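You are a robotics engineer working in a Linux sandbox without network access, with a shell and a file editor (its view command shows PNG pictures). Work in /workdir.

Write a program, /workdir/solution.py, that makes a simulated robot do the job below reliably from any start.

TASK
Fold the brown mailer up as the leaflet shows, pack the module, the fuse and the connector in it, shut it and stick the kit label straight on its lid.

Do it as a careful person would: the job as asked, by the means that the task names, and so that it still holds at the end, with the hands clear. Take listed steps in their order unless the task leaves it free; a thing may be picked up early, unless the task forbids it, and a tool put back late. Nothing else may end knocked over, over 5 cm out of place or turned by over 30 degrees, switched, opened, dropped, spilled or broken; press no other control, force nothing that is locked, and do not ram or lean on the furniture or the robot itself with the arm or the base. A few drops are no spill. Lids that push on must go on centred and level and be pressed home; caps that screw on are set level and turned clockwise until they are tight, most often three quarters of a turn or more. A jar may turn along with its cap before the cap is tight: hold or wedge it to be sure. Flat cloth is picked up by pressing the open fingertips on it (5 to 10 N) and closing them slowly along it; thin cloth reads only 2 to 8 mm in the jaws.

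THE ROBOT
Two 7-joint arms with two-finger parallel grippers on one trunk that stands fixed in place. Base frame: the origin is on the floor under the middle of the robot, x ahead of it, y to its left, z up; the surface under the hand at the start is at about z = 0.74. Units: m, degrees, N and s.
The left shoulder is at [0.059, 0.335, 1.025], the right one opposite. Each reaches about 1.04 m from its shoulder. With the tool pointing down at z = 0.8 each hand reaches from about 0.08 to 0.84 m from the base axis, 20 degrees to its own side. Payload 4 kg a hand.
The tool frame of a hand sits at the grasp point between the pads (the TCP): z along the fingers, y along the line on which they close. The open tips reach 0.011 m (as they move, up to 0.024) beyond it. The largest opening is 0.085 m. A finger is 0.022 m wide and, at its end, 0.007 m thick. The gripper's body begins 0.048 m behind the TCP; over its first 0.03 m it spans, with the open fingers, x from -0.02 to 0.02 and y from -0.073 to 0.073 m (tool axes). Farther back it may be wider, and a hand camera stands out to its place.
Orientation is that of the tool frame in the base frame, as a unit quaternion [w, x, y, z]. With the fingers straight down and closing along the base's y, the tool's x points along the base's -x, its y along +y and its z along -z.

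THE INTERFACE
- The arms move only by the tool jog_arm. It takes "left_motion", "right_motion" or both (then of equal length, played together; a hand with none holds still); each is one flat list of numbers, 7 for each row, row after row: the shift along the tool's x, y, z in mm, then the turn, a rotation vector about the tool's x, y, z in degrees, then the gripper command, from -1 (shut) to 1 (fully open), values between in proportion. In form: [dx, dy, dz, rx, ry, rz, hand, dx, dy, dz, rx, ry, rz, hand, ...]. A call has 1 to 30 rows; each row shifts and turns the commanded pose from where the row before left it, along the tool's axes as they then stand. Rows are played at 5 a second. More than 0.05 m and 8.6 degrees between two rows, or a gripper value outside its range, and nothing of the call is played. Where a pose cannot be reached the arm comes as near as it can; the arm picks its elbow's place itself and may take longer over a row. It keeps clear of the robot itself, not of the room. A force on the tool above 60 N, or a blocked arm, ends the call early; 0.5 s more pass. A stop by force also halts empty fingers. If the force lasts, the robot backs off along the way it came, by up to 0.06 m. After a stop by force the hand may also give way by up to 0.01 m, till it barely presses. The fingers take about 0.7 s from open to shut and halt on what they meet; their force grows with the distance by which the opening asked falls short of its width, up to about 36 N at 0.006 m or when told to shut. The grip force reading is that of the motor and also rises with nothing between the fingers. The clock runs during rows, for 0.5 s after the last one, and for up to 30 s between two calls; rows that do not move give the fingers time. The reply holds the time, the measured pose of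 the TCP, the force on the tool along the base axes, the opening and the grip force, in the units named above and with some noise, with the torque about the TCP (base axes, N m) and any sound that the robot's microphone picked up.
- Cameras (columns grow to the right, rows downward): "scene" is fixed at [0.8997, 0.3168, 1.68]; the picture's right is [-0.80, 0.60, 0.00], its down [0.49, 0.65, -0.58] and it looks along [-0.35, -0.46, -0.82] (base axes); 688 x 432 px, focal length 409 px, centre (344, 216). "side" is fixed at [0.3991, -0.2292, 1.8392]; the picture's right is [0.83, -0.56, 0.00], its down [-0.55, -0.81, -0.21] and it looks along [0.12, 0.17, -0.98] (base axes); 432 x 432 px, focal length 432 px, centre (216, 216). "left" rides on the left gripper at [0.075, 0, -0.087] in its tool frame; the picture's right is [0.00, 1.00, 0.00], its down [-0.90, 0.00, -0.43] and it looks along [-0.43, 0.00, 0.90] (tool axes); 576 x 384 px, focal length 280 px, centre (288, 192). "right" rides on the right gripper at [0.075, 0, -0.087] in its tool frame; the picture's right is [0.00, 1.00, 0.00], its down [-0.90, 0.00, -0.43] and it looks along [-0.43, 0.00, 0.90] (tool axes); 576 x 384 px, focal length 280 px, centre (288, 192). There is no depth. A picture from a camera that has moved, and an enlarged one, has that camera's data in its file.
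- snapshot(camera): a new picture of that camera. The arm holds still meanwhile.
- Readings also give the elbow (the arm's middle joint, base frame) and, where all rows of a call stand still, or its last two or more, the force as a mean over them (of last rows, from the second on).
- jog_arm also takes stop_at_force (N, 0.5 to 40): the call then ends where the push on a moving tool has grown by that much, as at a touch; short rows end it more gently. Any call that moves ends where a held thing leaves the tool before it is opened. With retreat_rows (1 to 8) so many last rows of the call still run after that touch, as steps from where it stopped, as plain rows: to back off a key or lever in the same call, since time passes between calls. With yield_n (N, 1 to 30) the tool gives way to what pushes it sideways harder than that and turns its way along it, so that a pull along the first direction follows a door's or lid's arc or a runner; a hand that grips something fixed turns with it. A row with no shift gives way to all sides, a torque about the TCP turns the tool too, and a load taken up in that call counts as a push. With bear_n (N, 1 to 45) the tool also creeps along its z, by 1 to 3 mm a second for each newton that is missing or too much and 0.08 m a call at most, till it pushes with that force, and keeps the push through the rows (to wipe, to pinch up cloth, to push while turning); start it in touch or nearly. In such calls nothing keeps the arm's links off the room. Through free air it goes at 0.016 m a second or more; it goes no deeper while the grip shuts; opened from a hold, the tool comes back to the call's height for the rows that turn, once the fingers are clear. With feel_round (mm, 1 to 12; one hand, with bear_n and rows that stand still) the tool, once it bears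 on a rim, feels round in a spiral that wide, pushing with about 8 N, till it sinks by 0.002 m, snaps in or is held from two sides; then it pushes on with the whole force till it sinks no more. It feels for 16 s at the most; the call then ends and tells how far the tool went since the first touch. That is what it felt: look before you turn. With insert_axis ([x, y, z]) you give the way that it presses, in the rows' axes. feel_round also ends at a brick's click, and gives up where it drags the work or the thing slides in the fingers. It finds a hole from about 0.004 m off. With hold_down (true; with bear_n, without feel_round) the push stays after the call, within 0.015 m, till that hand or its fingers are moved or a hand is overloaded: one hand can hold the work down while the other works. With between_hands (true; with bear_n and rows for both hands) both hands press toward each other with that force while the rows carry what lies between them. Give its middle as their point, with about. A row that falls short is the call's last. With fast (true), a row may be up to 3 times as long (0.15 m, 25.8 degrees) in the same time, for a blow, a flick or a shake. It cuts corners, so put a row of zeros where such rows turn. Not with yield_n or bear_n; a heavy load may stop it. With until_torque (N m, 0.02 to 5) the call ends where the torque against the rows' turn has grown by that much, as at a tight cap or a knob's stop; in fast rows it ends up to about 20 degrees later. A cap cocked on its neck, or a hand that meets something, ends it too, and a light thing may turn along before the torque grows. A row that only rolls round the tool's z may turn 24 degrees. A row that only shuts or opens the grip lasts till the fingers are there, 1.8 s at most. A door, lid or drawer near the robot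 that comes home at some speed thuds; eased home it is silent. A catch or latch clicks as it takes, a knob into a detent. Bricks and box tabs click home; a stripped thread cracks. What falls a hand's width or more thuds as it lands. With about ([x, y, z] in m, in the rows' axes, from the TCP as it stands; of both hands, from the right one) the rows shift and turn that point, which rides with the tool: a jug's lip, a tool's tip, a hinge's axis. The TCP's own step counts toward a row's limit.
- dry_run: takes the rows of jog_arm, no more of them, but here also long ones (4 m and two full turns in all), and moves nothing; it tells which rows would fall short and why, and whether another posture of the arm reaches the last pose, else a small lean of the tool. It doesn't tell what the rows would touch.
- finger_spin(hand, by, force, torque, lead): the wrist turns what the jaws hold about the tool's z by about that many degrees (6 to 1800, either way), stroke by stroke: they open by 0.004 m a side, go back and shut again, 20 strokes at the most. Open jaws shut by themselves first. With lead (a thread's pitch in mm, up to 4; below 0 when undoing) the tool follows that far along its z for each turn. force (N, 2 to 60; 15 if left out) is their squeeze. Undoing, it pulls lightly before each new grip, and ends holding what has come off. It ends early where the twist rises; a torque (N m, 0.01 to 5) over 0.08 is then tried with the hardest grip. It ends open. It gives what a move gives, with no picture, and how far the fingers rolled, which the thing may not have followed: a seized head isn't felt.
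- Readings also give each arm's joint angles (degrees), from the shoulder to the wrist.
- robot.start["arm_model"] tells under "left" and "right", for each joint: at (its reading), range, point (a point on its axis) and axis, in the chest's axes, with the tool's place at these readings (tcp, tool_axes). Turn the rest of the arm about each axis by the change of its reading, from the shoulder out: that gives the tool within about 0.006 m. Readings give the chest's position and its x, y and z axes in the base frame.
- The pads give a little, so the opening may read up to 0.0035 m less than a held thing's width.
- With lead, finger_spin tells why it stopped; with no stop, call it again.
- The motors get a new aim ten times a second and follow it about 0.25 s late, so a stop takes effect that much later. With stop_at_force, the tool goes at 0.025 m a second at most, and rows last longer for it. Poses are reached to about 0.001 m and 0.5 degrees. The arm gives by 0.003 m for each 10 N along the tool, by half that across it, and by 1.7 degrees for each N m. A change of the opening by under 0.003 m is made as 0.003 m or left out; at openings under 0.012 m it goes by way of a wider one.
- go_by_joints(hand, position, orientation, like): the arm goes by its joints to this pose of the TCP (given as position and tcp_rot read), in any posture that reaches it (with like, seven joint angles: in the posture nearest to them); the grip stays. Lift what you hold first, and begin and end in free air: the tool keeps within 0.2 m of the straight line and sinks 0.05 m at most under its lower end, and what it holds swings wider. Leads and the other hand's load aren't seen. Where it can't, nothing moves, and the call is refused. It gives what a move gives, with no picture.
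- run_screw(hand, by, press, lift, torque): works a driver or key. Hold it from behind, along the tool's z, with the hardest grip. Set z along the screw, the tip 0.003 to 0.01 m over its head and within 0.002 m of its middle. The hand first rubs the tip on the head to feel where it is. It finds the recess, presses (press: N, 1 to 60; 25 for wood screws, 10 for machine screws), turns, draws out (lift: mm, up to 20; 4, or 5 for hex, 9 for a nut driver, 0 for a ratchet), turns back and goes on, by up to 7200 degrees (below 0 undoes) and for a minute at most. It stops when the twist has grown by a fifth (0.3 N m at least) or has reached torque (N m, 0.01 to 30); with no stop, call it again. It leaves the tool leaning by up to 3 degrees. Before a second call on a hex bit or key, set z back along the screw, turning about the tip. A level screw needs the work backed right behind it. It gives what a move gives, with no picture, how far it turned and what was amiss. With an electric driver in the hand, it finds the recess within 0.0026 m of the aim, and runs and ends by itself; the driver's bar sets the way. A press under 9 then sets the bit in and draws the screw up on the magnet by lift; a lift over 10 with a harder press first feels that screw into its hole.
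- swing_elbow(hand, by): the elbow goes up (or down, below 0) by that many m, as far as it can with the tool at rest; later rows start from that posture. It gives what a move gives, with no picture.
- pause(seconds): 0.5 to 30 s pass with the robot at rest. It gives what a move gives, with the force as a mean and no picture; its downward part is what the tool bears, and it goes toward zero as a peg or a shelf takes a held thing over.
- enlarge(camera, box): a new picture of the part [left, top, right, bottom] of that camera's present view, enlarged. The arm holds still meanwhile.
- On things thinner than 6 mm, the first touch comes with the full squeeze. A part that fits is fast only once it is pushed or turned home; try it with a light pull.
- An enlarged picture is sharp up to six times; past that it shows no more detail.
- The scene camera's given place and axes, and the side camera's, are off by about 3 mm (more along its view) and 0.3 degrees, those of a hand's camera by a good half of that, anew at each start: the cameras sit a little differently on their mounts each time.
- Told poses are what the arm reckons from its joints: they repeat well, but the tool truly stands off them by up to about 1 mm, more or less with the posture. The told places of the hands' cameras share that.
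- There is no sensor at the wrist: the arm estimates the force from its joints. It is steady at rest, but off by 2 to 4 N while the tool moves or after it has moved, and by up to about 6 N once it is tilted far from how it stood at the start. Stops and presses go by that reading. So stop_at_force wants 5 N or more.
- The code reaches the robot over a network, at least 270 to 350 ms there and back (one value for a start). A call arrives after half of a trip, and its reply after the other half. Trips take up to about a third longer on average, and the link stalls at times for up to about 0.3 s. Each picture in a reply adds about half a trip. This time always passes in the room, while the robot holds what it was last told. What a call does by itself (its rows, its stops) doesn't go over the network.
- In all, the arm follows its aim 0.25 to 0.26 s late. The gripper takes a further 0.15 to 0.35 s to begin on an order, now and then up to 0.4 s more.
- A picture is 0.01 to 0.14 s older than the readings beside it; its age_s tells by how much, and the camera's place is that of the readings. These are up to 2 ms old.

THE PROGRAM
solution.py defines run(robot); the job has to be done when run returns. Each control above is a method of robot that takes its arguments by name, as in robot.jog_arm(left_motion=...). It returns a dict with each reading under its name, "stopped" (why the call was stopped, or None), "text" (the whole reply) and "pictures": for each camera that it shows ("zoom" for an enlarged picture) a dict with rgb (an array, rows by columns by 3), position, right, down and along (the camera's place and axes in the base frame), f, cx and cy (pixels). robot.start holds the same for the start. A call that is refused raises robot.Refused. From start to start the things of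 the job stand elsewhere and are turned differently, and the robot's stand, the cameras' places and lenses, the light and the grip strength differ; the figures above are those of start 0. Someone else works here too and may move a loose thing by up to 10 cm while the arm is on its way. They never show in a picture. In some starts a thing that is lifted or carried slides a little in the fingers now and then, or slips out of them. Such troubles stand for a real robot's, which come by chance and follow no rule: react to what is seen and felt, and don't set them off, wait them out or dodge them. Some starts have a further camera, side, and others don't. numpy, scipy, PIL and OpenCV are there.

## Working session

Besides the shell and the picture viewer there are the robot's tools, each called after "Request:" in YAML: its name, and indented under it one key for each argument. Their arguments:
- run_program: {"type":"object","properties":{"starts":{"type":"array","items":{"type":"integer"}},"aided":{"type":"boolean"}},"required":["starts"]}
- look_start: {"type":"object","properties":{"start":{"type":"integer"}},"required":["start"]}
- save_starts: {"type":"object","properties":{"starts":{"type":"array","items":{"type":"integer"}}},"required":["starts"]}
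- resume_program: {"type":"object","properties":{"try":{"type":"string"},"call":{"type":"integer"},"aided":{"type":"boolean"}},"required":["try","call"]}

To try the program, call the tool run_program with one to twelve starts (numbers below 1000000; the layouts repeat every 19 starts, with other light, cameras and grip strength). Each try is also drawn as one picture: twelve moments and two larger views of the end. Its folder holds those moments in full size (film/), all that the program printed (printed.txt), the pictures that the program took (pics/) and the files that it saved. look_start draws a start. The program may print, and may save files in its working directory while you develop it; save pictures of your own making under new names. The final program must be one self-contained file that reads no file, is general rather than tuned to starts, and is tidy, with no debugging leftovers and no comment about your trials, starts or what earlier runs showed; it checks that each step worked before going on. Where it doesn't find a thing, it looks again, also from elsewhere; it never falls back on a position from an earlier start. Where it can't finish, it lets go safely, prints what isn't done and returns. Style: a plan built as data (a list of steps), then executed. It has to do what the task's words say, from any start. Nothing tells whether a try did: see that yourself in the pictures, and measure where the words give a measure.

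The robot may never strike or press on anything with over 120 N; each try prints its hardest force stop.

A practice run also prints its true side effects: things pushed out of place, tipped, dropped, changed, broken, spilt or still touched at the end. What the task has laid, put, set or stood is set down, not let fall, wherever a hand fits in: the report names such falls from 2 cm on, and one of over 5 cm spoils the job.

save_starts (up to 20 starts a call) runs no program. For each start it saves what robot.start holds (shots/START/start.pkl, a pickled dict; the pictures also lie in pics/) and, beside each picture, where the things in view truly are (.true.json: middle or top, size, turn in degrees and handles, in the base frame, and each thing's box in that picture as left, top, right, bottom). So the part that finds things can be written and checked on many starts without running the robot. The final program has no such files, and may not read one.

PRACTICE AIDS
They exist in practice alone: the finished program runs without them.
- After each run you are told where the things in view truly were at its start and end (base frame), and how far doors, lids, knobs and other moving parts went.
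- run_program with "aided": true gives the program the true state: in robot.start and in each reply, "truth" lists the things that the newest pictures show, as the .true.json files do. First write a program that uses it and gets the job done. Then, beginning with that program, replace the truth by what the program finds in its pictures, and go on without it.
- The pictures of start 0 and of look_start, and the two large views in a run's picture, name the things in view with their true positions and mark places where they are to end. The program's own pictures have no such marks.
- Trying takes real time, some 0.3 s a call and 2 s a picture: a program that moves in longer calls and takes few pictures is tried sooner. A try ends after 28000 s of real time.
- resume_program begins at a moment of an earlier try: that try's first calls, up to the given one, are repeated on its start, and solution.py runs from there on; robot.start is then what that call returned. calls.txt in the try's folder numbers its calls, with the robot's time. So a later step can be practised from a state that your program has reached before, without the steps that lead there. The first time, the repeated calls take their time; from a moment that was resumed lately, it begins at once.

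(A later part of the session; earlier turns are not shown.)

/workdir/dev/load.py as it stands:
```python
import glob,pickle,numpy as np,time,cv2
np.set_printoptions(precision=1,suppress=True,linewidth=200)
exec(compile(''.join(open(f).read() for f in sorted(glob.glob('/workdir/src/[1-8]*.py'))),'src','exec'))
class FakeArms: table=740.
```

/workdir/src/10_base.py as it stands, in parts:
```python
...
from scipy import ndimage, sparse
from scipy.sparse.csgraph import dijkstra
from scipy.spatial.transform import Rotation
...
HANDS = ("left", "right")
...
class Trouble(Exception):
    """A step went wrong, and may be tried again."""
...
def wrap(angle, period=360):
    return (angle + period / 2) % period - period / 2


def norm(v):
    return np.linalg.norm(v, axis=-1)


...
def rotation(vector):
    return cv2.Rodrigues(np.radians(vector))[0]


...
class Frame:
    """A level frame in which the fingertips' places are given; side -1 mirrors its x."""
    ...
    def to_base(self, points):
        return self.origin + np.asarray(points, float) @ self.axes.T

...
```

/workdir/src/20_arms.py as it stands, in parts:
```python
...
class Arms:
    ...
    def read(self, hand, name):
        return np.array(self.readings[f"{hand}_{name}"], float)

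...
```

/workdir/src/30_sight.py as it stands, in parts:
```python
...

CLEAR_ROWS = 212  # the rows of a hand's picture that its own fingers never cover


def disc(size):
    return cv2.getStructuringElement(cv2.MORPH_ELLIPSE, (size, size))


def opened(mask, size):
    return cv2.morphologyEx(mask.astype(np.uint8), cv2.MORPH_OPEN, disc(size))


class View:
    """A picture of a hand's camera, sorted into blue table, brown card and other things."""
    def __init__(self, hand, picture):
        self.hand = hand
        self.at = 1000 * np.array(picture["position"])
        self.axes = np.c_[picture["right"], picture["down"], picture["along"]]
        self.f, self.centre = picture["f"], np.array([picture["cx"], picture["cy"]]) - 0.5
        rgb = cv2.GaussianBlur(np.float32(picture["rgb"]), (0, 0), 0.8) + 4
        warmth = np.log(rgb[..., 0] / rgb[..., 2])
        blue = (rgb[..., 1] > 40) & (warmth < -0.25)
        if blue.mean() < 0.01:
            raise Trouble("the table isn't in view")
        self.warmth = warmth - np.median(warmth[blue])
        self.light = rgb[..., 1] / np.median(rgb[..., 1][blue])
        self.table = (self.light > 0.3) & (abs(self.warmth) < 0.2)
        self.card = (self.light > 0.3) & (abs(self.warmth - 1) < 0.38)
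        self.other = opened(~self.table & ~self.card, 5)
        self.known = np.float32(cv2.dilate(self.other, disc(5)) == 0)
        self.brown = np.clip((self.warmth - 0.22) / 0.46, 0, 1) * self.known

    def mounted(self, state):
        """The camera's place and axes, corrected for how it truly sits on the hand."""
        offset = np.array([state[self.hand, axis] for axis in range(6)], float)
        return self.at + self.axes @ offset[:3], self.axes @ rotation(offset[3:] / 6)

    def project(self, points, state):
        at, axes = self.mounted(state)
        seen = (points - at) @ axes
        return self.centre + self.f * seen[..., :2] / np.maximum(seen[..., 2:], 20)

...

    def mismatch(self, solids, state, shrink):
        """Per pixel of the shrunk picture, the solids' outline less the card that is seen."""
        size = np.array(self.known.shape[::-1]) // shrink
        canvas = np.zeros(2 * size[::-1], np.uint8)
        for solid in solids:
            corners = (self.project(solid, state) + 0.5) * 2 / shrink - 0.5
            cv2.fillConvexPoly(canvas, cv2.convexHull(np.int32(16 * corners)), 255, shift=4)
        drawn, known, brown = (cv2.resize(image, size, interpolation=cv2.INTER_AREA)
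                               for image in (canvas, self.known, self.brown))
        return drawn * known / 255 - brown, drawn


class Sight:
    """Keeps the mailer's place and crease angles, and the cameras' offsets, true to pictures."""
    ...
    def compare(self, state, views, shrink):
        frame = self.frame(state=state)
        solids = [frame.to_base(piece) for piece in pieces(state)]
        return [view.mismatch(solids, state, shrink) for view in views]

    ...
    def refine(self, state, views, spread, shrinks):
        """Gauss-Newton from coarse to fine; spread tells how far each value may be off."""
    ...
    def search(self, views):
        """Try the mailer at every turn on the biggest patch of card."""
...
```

View /workdir/tmp/a.png

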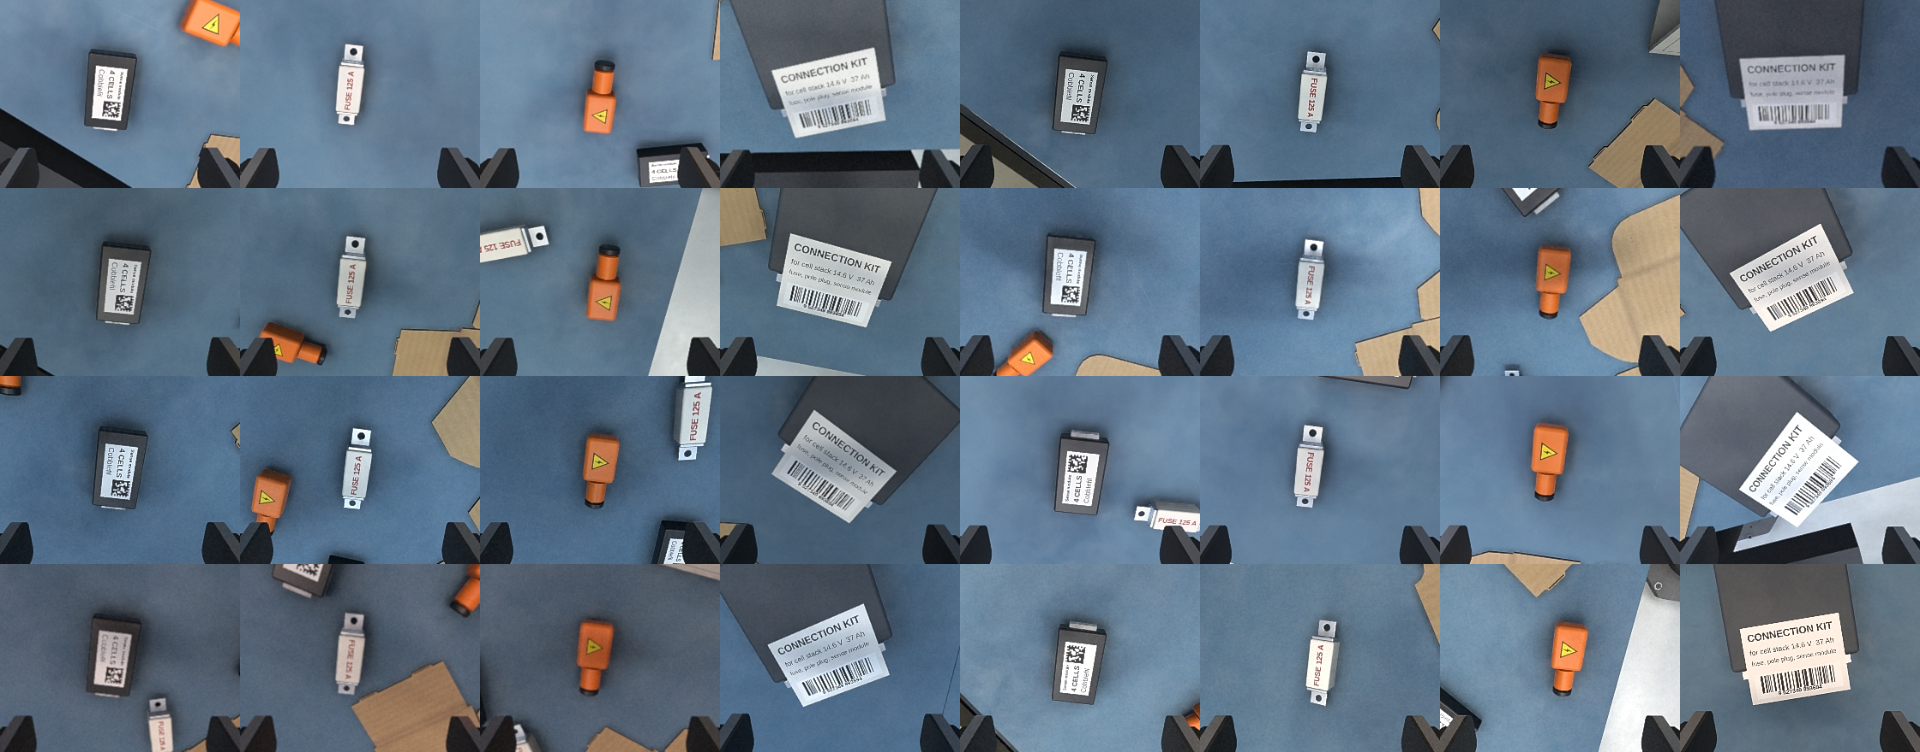

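```bash
cd /workdir && python3 - <<'E'
s=open('src/30_sight.py').read()
a=s.index('        rgb = cv2.Gauss'); b=s.index('    def mounted(')
s=s[:a]+'''        rgb = cv2.GaussianBlur(np.float32(picture["rgb"]), (0, 0), 0.8) + 4
        red, blue = np.log(rgb[..., 0] / rgb[..., 1]), np.log(rgb[..., 2] / rgb[..., 1])
        top = (rgb[..., 1] > 40) & (red < -0.12) & (blue - red > 0.25)
        if top.mean() < 0.01:
            raise Trouble("the table isn't in view")
        red, blue = red - np.median(red[top]), blue - np.median(blue[top])
        self.warmth, self.light = red - blue, rgb[..., 1] / np.median(rgb[..., 1][top])
        self.table = (self.light > 0.3) & (abs(red) < 0.13) & (abs(blue) < 0.11)
        self.card = (self.light > 0.3) & (self.warmth > 0.58) & (self.warmth < 1.15)
        self.other = opened(~self.table & ~self.card, 5)
        self.known = np.float32(cv2.dilate(self.other, disc(5)) == 0)
        self.brown = np.clip((self.warmth - 0.2) / 0.42, 0, 1) * self.known

'''+s[b:]
s=s.replace('''    def mismatch(''','''    def sample(self, image, points, state, outside=0):
        pixels = np.float32(self.project(points, state))
        return cv2.remap(np.float32(image), pixels, None, cv2.INTER_LINEAR, borderValue=outside)

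    def mismatch(''')
s+='''
    def find_parts(self, views):
        """The parts in these pictures by name, each as a frame with its x along the part."""
        found = {}
        for view in views:
            (_, mailer), = self.compare(self.state, [view], 1)
            ground = view.table | (view.card & (mailer > 0))
            grey = ~view.table & (view.warmth < 0.65)
            dark = ndimage.binary_fill_holes(opened(grey & (view.light < 0.75), 2))
            module = opened(dark, 9)
            masks = {"module": module,
                     "fuse": opened(ndimage.binary_closing(grey & (view.light > 0.9)) > module, 5),
                     "connector": opened(view.warmth > 1.15, 5)}
            for name, mask in masks.items():
                count, labels, stats, _ = cv2.connectedComponentsWithStats(mask)
                for index in np.flatnonzero((stats[:, 4] > 120) & (stats[:, 4] < 20000)):
                    blob = np.uint8(labels == index)
                    ring = cv2.dilate(blob, disc(15)) > cv2.dilate(blob, disc(9))
                    if ground[ring].mean() < 0.55 or blob.sum() > blob[2:-2, 2:-2].sum():
                        continue
                    points = view.ground(np.argwhere(blob)[:, ::-1], self.arms.table + 12, self.state)
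                    middle, size, turn = cv2.minAreaRect(np.float32(points[:, :2]))
                    length, width, _ = PARTS[name]
                    near = 1 / norm(np.r_[middle, self.arms.table] - view.at)
                    if (-32 < max(size) - length < 14 and -12 < min(size) - width < 14
                            and near > found.get(name, [0])[0]):
                        found[name] = near, Frame([*middle, self.arms.table],
                                                  turn + 90 * (size[1] > size[0]))
        return {name: frame for name, (_, frame) in found.items()}

    def spot_label(self, views):
        """Roughly where the white label lies on its dark feeder, which is towards its y."""
        points = level_grid(self.arms.table + FEEDER)
        layers = [view.sample(np.where(view.light < 0.3, np.nan, view.light.clip(0.6, 1.4)),
                              points, self.state, np.nan) for view in views]
        mosaic = np.float32(np.ma.median(np.ma.masked_invalid(layers), axis=0).filled(1))
        patch = np.dstack(np.meshgrid(*[np.arange(-125, 126, CELL)] * 2, indexing="ij"))
        best = 0.55, None
        for yaw in range(0, 360, 6):
            x, y = np.moveaxis(patch @ rotation(Z * yaw)[:2, :2], -1, 0)
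            label = (abs(x) < LABEL[0] / 2) & (abs(y) < LABEL[1] / 2)
            feeder = (abs(x) < 58) & (abs(y - 53) < 53)
            template = np.float32(np.where(label, 1, -0.7 * feeder))
            score = cv2.matchTemplate(mosaic, template, cv2.TM_CCOEFF_NORMED)
            if score.max() > best[0]:
                i, j = np.add(np.unravel_index(score.argmax(), score.shape), len(patch) // 2)
                best = score.max(), Frame(points[i, j], yaw)
        return best[1]

    def fit_label(self, view, guess):
        """Lay the label's rim on the bright edges in a picture; tell how strong these are."""
        corners = np.array([(1, 1), (-1, 1), (-1, -1), (1, -1), (1, 1)]) * LABEL / 2
        rim = np.array([np.c_[np.linspace(a, b, 44)[2:-2], np.zeros(40)]
                        for a, b in zip(corners, corners[1:])])
        outward = np.array([Y, -X, -Y, X])[:, None]

        def placed(change):
            return Frame(guess.origin + [*change[:2], 0], guess.yaw + change[2])

        def edges(change, band):
            inner, outer = (view.sample(view.light, placed(change).to_base(rim + k * outward),
                                        self.state, 1) for k in (-band, band))
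            return -np.mean(np.clip(inner - outer, -0.3, 0.7))

        change = np.zeros(3)
        for band in (5, 2.5, 1.2):
            simplex = change + band * np.r_[[np.zeros(3)], np.eye(3)]
            change = minimize(edges, change, (band,), "Nelder-Mead",
                              options={"initial_simplex": simplex, "xatol": 0.05}).x
        return placed(change), -edges(change, 2)


'''
s=s.replace('''CLEAR_ROWS = 212  # the rows of a hand's picture that its own fingers never cover

''','''PARTS = {"module": (76, 42, 18), "fuse": (78, 22, 20), "connector": (68, 28, 22)}
LABEL = np.array([90, 70])
FEEDER = 75  # the height at which the label lies on it
CELL = 5     # the grain of maps of the table
CORNER = np.array([50, -800])


def level_grid(height):
    x, y = np.meshgrid(np.arange(200) * CELL, np.arange(320) * CELL, indexing="ij")
    return np.dstack([x + CORNER[0], y + CORNER[1], np.full(x.shape, height)])

''')
open('src/30_sight.py','w').write(s)
s=open('src/10_base.py').read()
s=s.replace("from scipy.sparse.csgraph","from scipy.optimize import minimize\nfrom scipy.sparse.csgraph")
open('src/10_base.py','w').write(s)
E
cat > tmp/v5.py <<'E'
exec(open('dev/load.py').read())
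for s in (1,4,5,6,7,8,9,18):
    pics,T=pickle.load(open(f'data/s{s}.pkl','rb'))
    S=Sight(FakeArms); V=lambda *tags:[View(c,p) for c,t,p in pics if t in tags and c in HANDS]
    v=V('A','B','C'); st=S.refine(S.search(v[:4]),v[:4],S.PLACE,[4,4,2,2])
    S.state=S.refine(st,v,{**S.PLACE,**{(h,a):[2,2,3,1.2,1.2,1.2][a] for h in HANDS for a in range(6)}},[2,2,1])
    def err(n,f,per=180):
        if f is None: return 'NONE'
        return np.r_[f.origin[:2]-np.array(T[n]['centre'][:2])*1000,wrap(f.yaw-T[n]['yaw'],per)].round().astype(int).tolist()
    t=time.time(); P=S.find_parts(v); t1=time.time()-t; L=S.spot_label(v); t2=time.time()-t
    print(s,[err(n,P.get(n)) for n in PARTS],[err(n,S.find_parts(V(n)).get(n)) for n in PARTS],err('kit label',L,360),end=' ')
    L=S.spot_label(V('kit label')); print(err('kit label',L,360),end=' ')
    L,q=S.fit_label(V('kit label')[0],L); print(err('kit label',L,360),round(q,2),round(t1,1),round(t2,1))
E
python3 tmp/v5.py
```

```text
1 [[5, 0, 0], [-2, 0, 0], [1, 2, 1]] [[1, -1, 0], [1, 1, 0], [0, 4, 0]] [4, 4, 0] [-1, -1, 0] [-1, 2, 0] 0.68 0.2 0.3
4 ['NONE', [154, 61, -76], [2, 2, 0]] ['NONE', [2, 2, 0], [0, 6, 0]] [-1, 2, -4] [-1, 2, -4] [0, -1, 0] 0.69 0.2 0.3
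5 [[176, -658, -26], [-2, -1, -3], [0, -1, 0]] [[-1, 0, 0], [0, 0, 0], [0, 0, 0]] [2, 1, -2] [2, 1, -2] [-1, -1, 0] 0.67 0.2 0.3
6 [[4, 0, 0], [-1, 2, 1], [1, 1, -2]] [[0, -2, -1], [0, 1, 0], [0, 0, -1]] [3, -1, 6] [-2, -1, 0] [-1, 0, 1] 0.68 0.2 0.3
7 [[4, -2, 0], [2, 0, 0], [3, 0, 0]] ['NONE', [2, 0, 0], [2, -1, 0]] [0, -1, 0] [0, -1, 0] [0, 0, 0] 0.68 0.2 0.3
8 [[-1, 0, 1], [-2, -2, -2], [1, -1, 0]] ['NONE', [0, 0, 1], [0, -1, 0]] [2, 4, 3] [2, -1, 3] [1, 2, 1] 0.68 0.2 0.3
9 [[3, 1, 0], [102, 7, 89], [1, 2, -1]] ['NONE', [1, 1, 0], [1, 1, 0]] [1, 1, 1] [1, 1, 1] [0, 0, -1] 0.62 0.2 0.3
18 ['NONE', [-150, 124, 33], [-1, -3, -1]] [[-4, 2, -1], [0, -1, 0], [-1, -2, 0]] [2, 1, 2] [2, 1, 2] [1, 0, 0] 0.66 0.2 0.3
```

```bash
cd /workdir && cat > tmp/v6.py <<'E'
exec(open('dev/load.py').read())
ims=[]
for s in (1,4,5,7,8,9,18):
    pics,T=pickle.load(open(f'data/s{s}.pkl','rb')); S=Sight(FakeArms); row=[]
    for tag,n in(('module','module'),('A','module'),('A','fuse')):
        c,t,p=[x for x in pics if x[1]==tag and x[0]=='left'][0]; v=View(c,p)
        u=v.project(np.array(T[n]['centre'])*1000,S.state).astype(int); k=60 if tag=='module' else 30
        cr=lambda a:cv2.resize(cv2.getRectSubPix(np.float32(a),(2*k,2*k),tuple(map(float,u))),(150,150),interpolation=0)
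        row+=[cr(p['rgb']),cr(np.dstack([v.table*0+(v.light<.75)*255,(v.light>.9)*128,v.table*255]))]
    ims.append(np.hstack(row))
cv2.imwrite('tmp/a.png',np.vstack(ims)[:,:,::-1])
E
python3 tmp/v6.py
```

```text
[ WARN:0@0.975] global loadsave.cpp:1063 imwrite_ Unsupported depth image for selected encoder is fallbacked to CV_8U.
```

View /workdir/tmp/a.png

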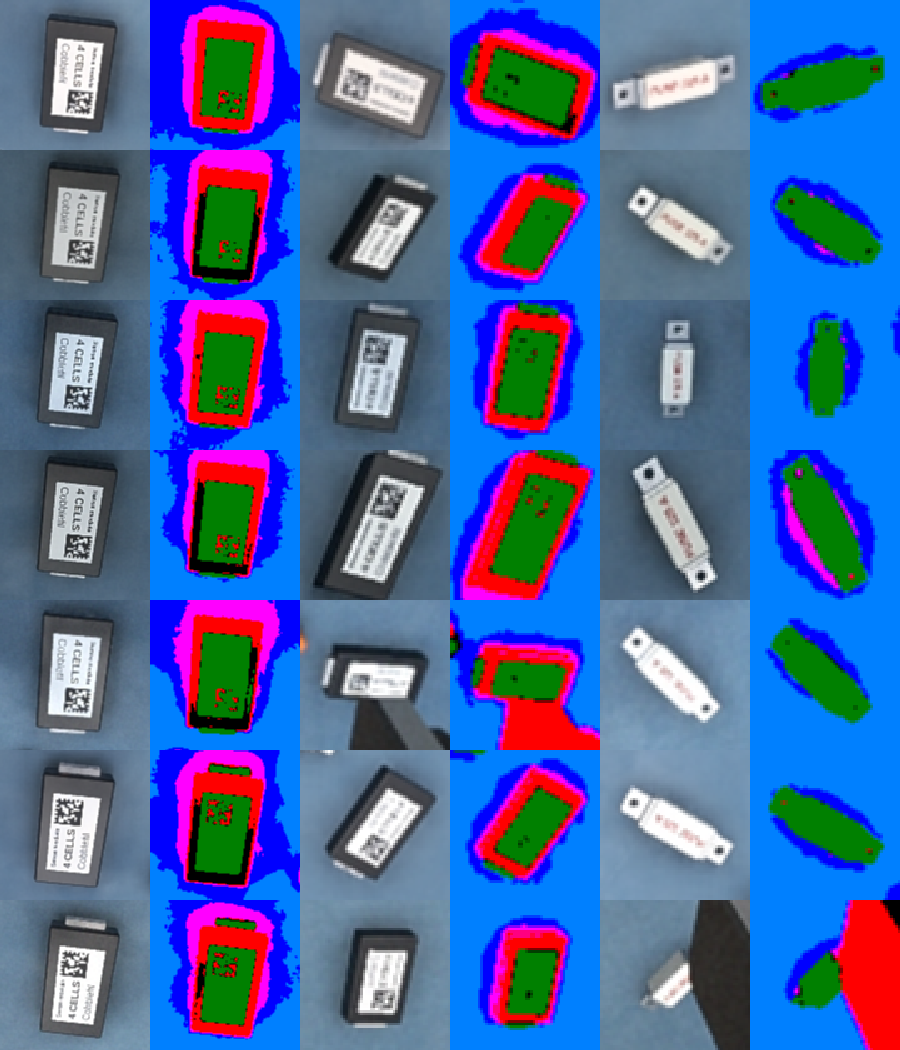

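```bash
cd /workdir && python3 - <<'E'
s=open('src/30_sight.py').read()
a=s.index('    def find_parts('); b=s.index('    def spot_label(')
s=s[:a]+'''    def islands(self, view, mask, ground):
        """The patches of a mask that lie whole in the picture, with ground all round them."""
        _, labels, stats, _ = cv2.connectedComponentsWithStats(opened(mask, 4))
        for index in np.flatnonzero((stats[:, 4] > 120) & (stats[:, 4] < 20000)):
            patch = np.uint8(ndimage.binary_fill_holes(labels == index))
            ring = cv2.dilate(patch, disc(15)) > cv2.dilate(patch, disc(9))
            if ground[ring].mean() > 0.6 and patch.sum() == patch[2:-2, 2:-2].sum():
                points = view.ground(np.argwhere(patch)[:, ::-1], self.arms.table + 12, self.state)
                outline = cv2.convexHull(np.float32(points[:, :2]))
                middle, size, turn = cv2.minAreaRect(outline)
                frame = Frame([*middle, self.arms.table], turn + 90 * (size[1] > size[0]))
                if patch.sum() > 0.8 * cv2.contourArea(cv2.convexHull(cv2.findNonZero(patch))):
                    yield frame, max(size), min(size), view.light[patch > 0]

    def find_parts(self, views):
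        """The parts in these pictures by name, each as a frame with its x along the part."""
        found = []
        for view in views:
            (_, mailer), = self.compare(self.state, [view], 1)
            ground, seen = view.table | (view.card & (mailer > 0)), []
            for frame, length, width, _ in self.islands(view, view.warmth > 1.15, ground):
                if 45 < length < 85 and 18 < width < 45:
                    seen.append(("connector", frame))
            grey = ~view.table & ((view.warmth < 0.6) | (view.light < 0.3) | (view.light > 1.5))
            for frame, length, width, light in self.islands(view, grey, ground):
                dark = np.mean(light < 0.6 * np.percentile(light, 90)) if light.max() > 0.9 else 1
                if 62 < length < 98 and 35 < width < 62 and dark > 0.35:
                    seen.append(("module", frame))
                elif 55 < length < 95 and 16 < width < 38 and dark < 0.3:
                    seen.append(("fuse", frame))
            found += [(norm(frame.origin - view.at), name, frame) for name, frame in seen]
        return {name: frame for _, name, frame in sorted(found, key=lambda one: -one[0])}

'''+s[b:]
open('src/30_sight.py','w').write(s)
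E
python3 tmp/v5.py
```

```text
1 [[3, -1, 0], [-1, -2, 0], [2, 2, 1]] [[0, -1, 0], [2, 0, 0], [-1, 4, 0]] [4, 4, 0] [-1, -1, 0] [-1, 2, 0] 0.68 0.3 0.4
4 [[-1, 0, 0], [1, 0, 0], [3, 3, 0]] [[-2, 2, 0], [2, 1, 0], [0, 7, 0]] [-1, 2, -4] [-1, 2, -4] [0, -1, 0] 0.69 0.3 0.4
5 [[2, 1, 1], [-1, -1, -1], [0, -3, 0]] [[-2, 1, 0], [-1, 0, 0], [-1, 0, 0]] [2, 1, -2] [2, 1, -2] [-1, -1, 0] 0.67 0.4 0.4
6 [[-2, -3, -1], [0, 0, 0], [1, -1, -2]] [[-2, -2, -1], [0, -1, 0], [0, -1, -1]] [3, -1, 6] [-2, -1, 0] [-1, 0, 1] 0.68 0.3 0.4
7 [[3, 0, 1], [3, 2, 1], [2, -2, 0]] [[0, 0, -1], [1, -1, 0], [1, -2, 0]] [0, -1, 0] [0, -1, 0] [0, 0, 0] 0.68 0.3 0.4
8 [[-2, -2, 1], [0, -1, -2], [0, -3, 0]] [[-1, -2, 1], [0, -1, 0], [-1, -2, 0]] [2, 4, 3] [2, -1, 3] [1, 2, 1] 0.68 0.5 0.6
9 [[0, -1, 0], [2, 0, 0], [1, 1, -1]] [[0, 2, 0], [1, 0, -1], [1, 0, 0]] [1, 1, 1] [1, 1, 1] [0, 0, -1] 0.62 0.4 0.5
18 [[-1, -2, -1], 'NONE', [-3, -5, -1]] [[-1, 0, -1], [-1, -1, 0], [-2, -1, 0]] [2, 1, 2] [2, 1, 2] [1, 0, 0] 0.66 0.2 0.3
```

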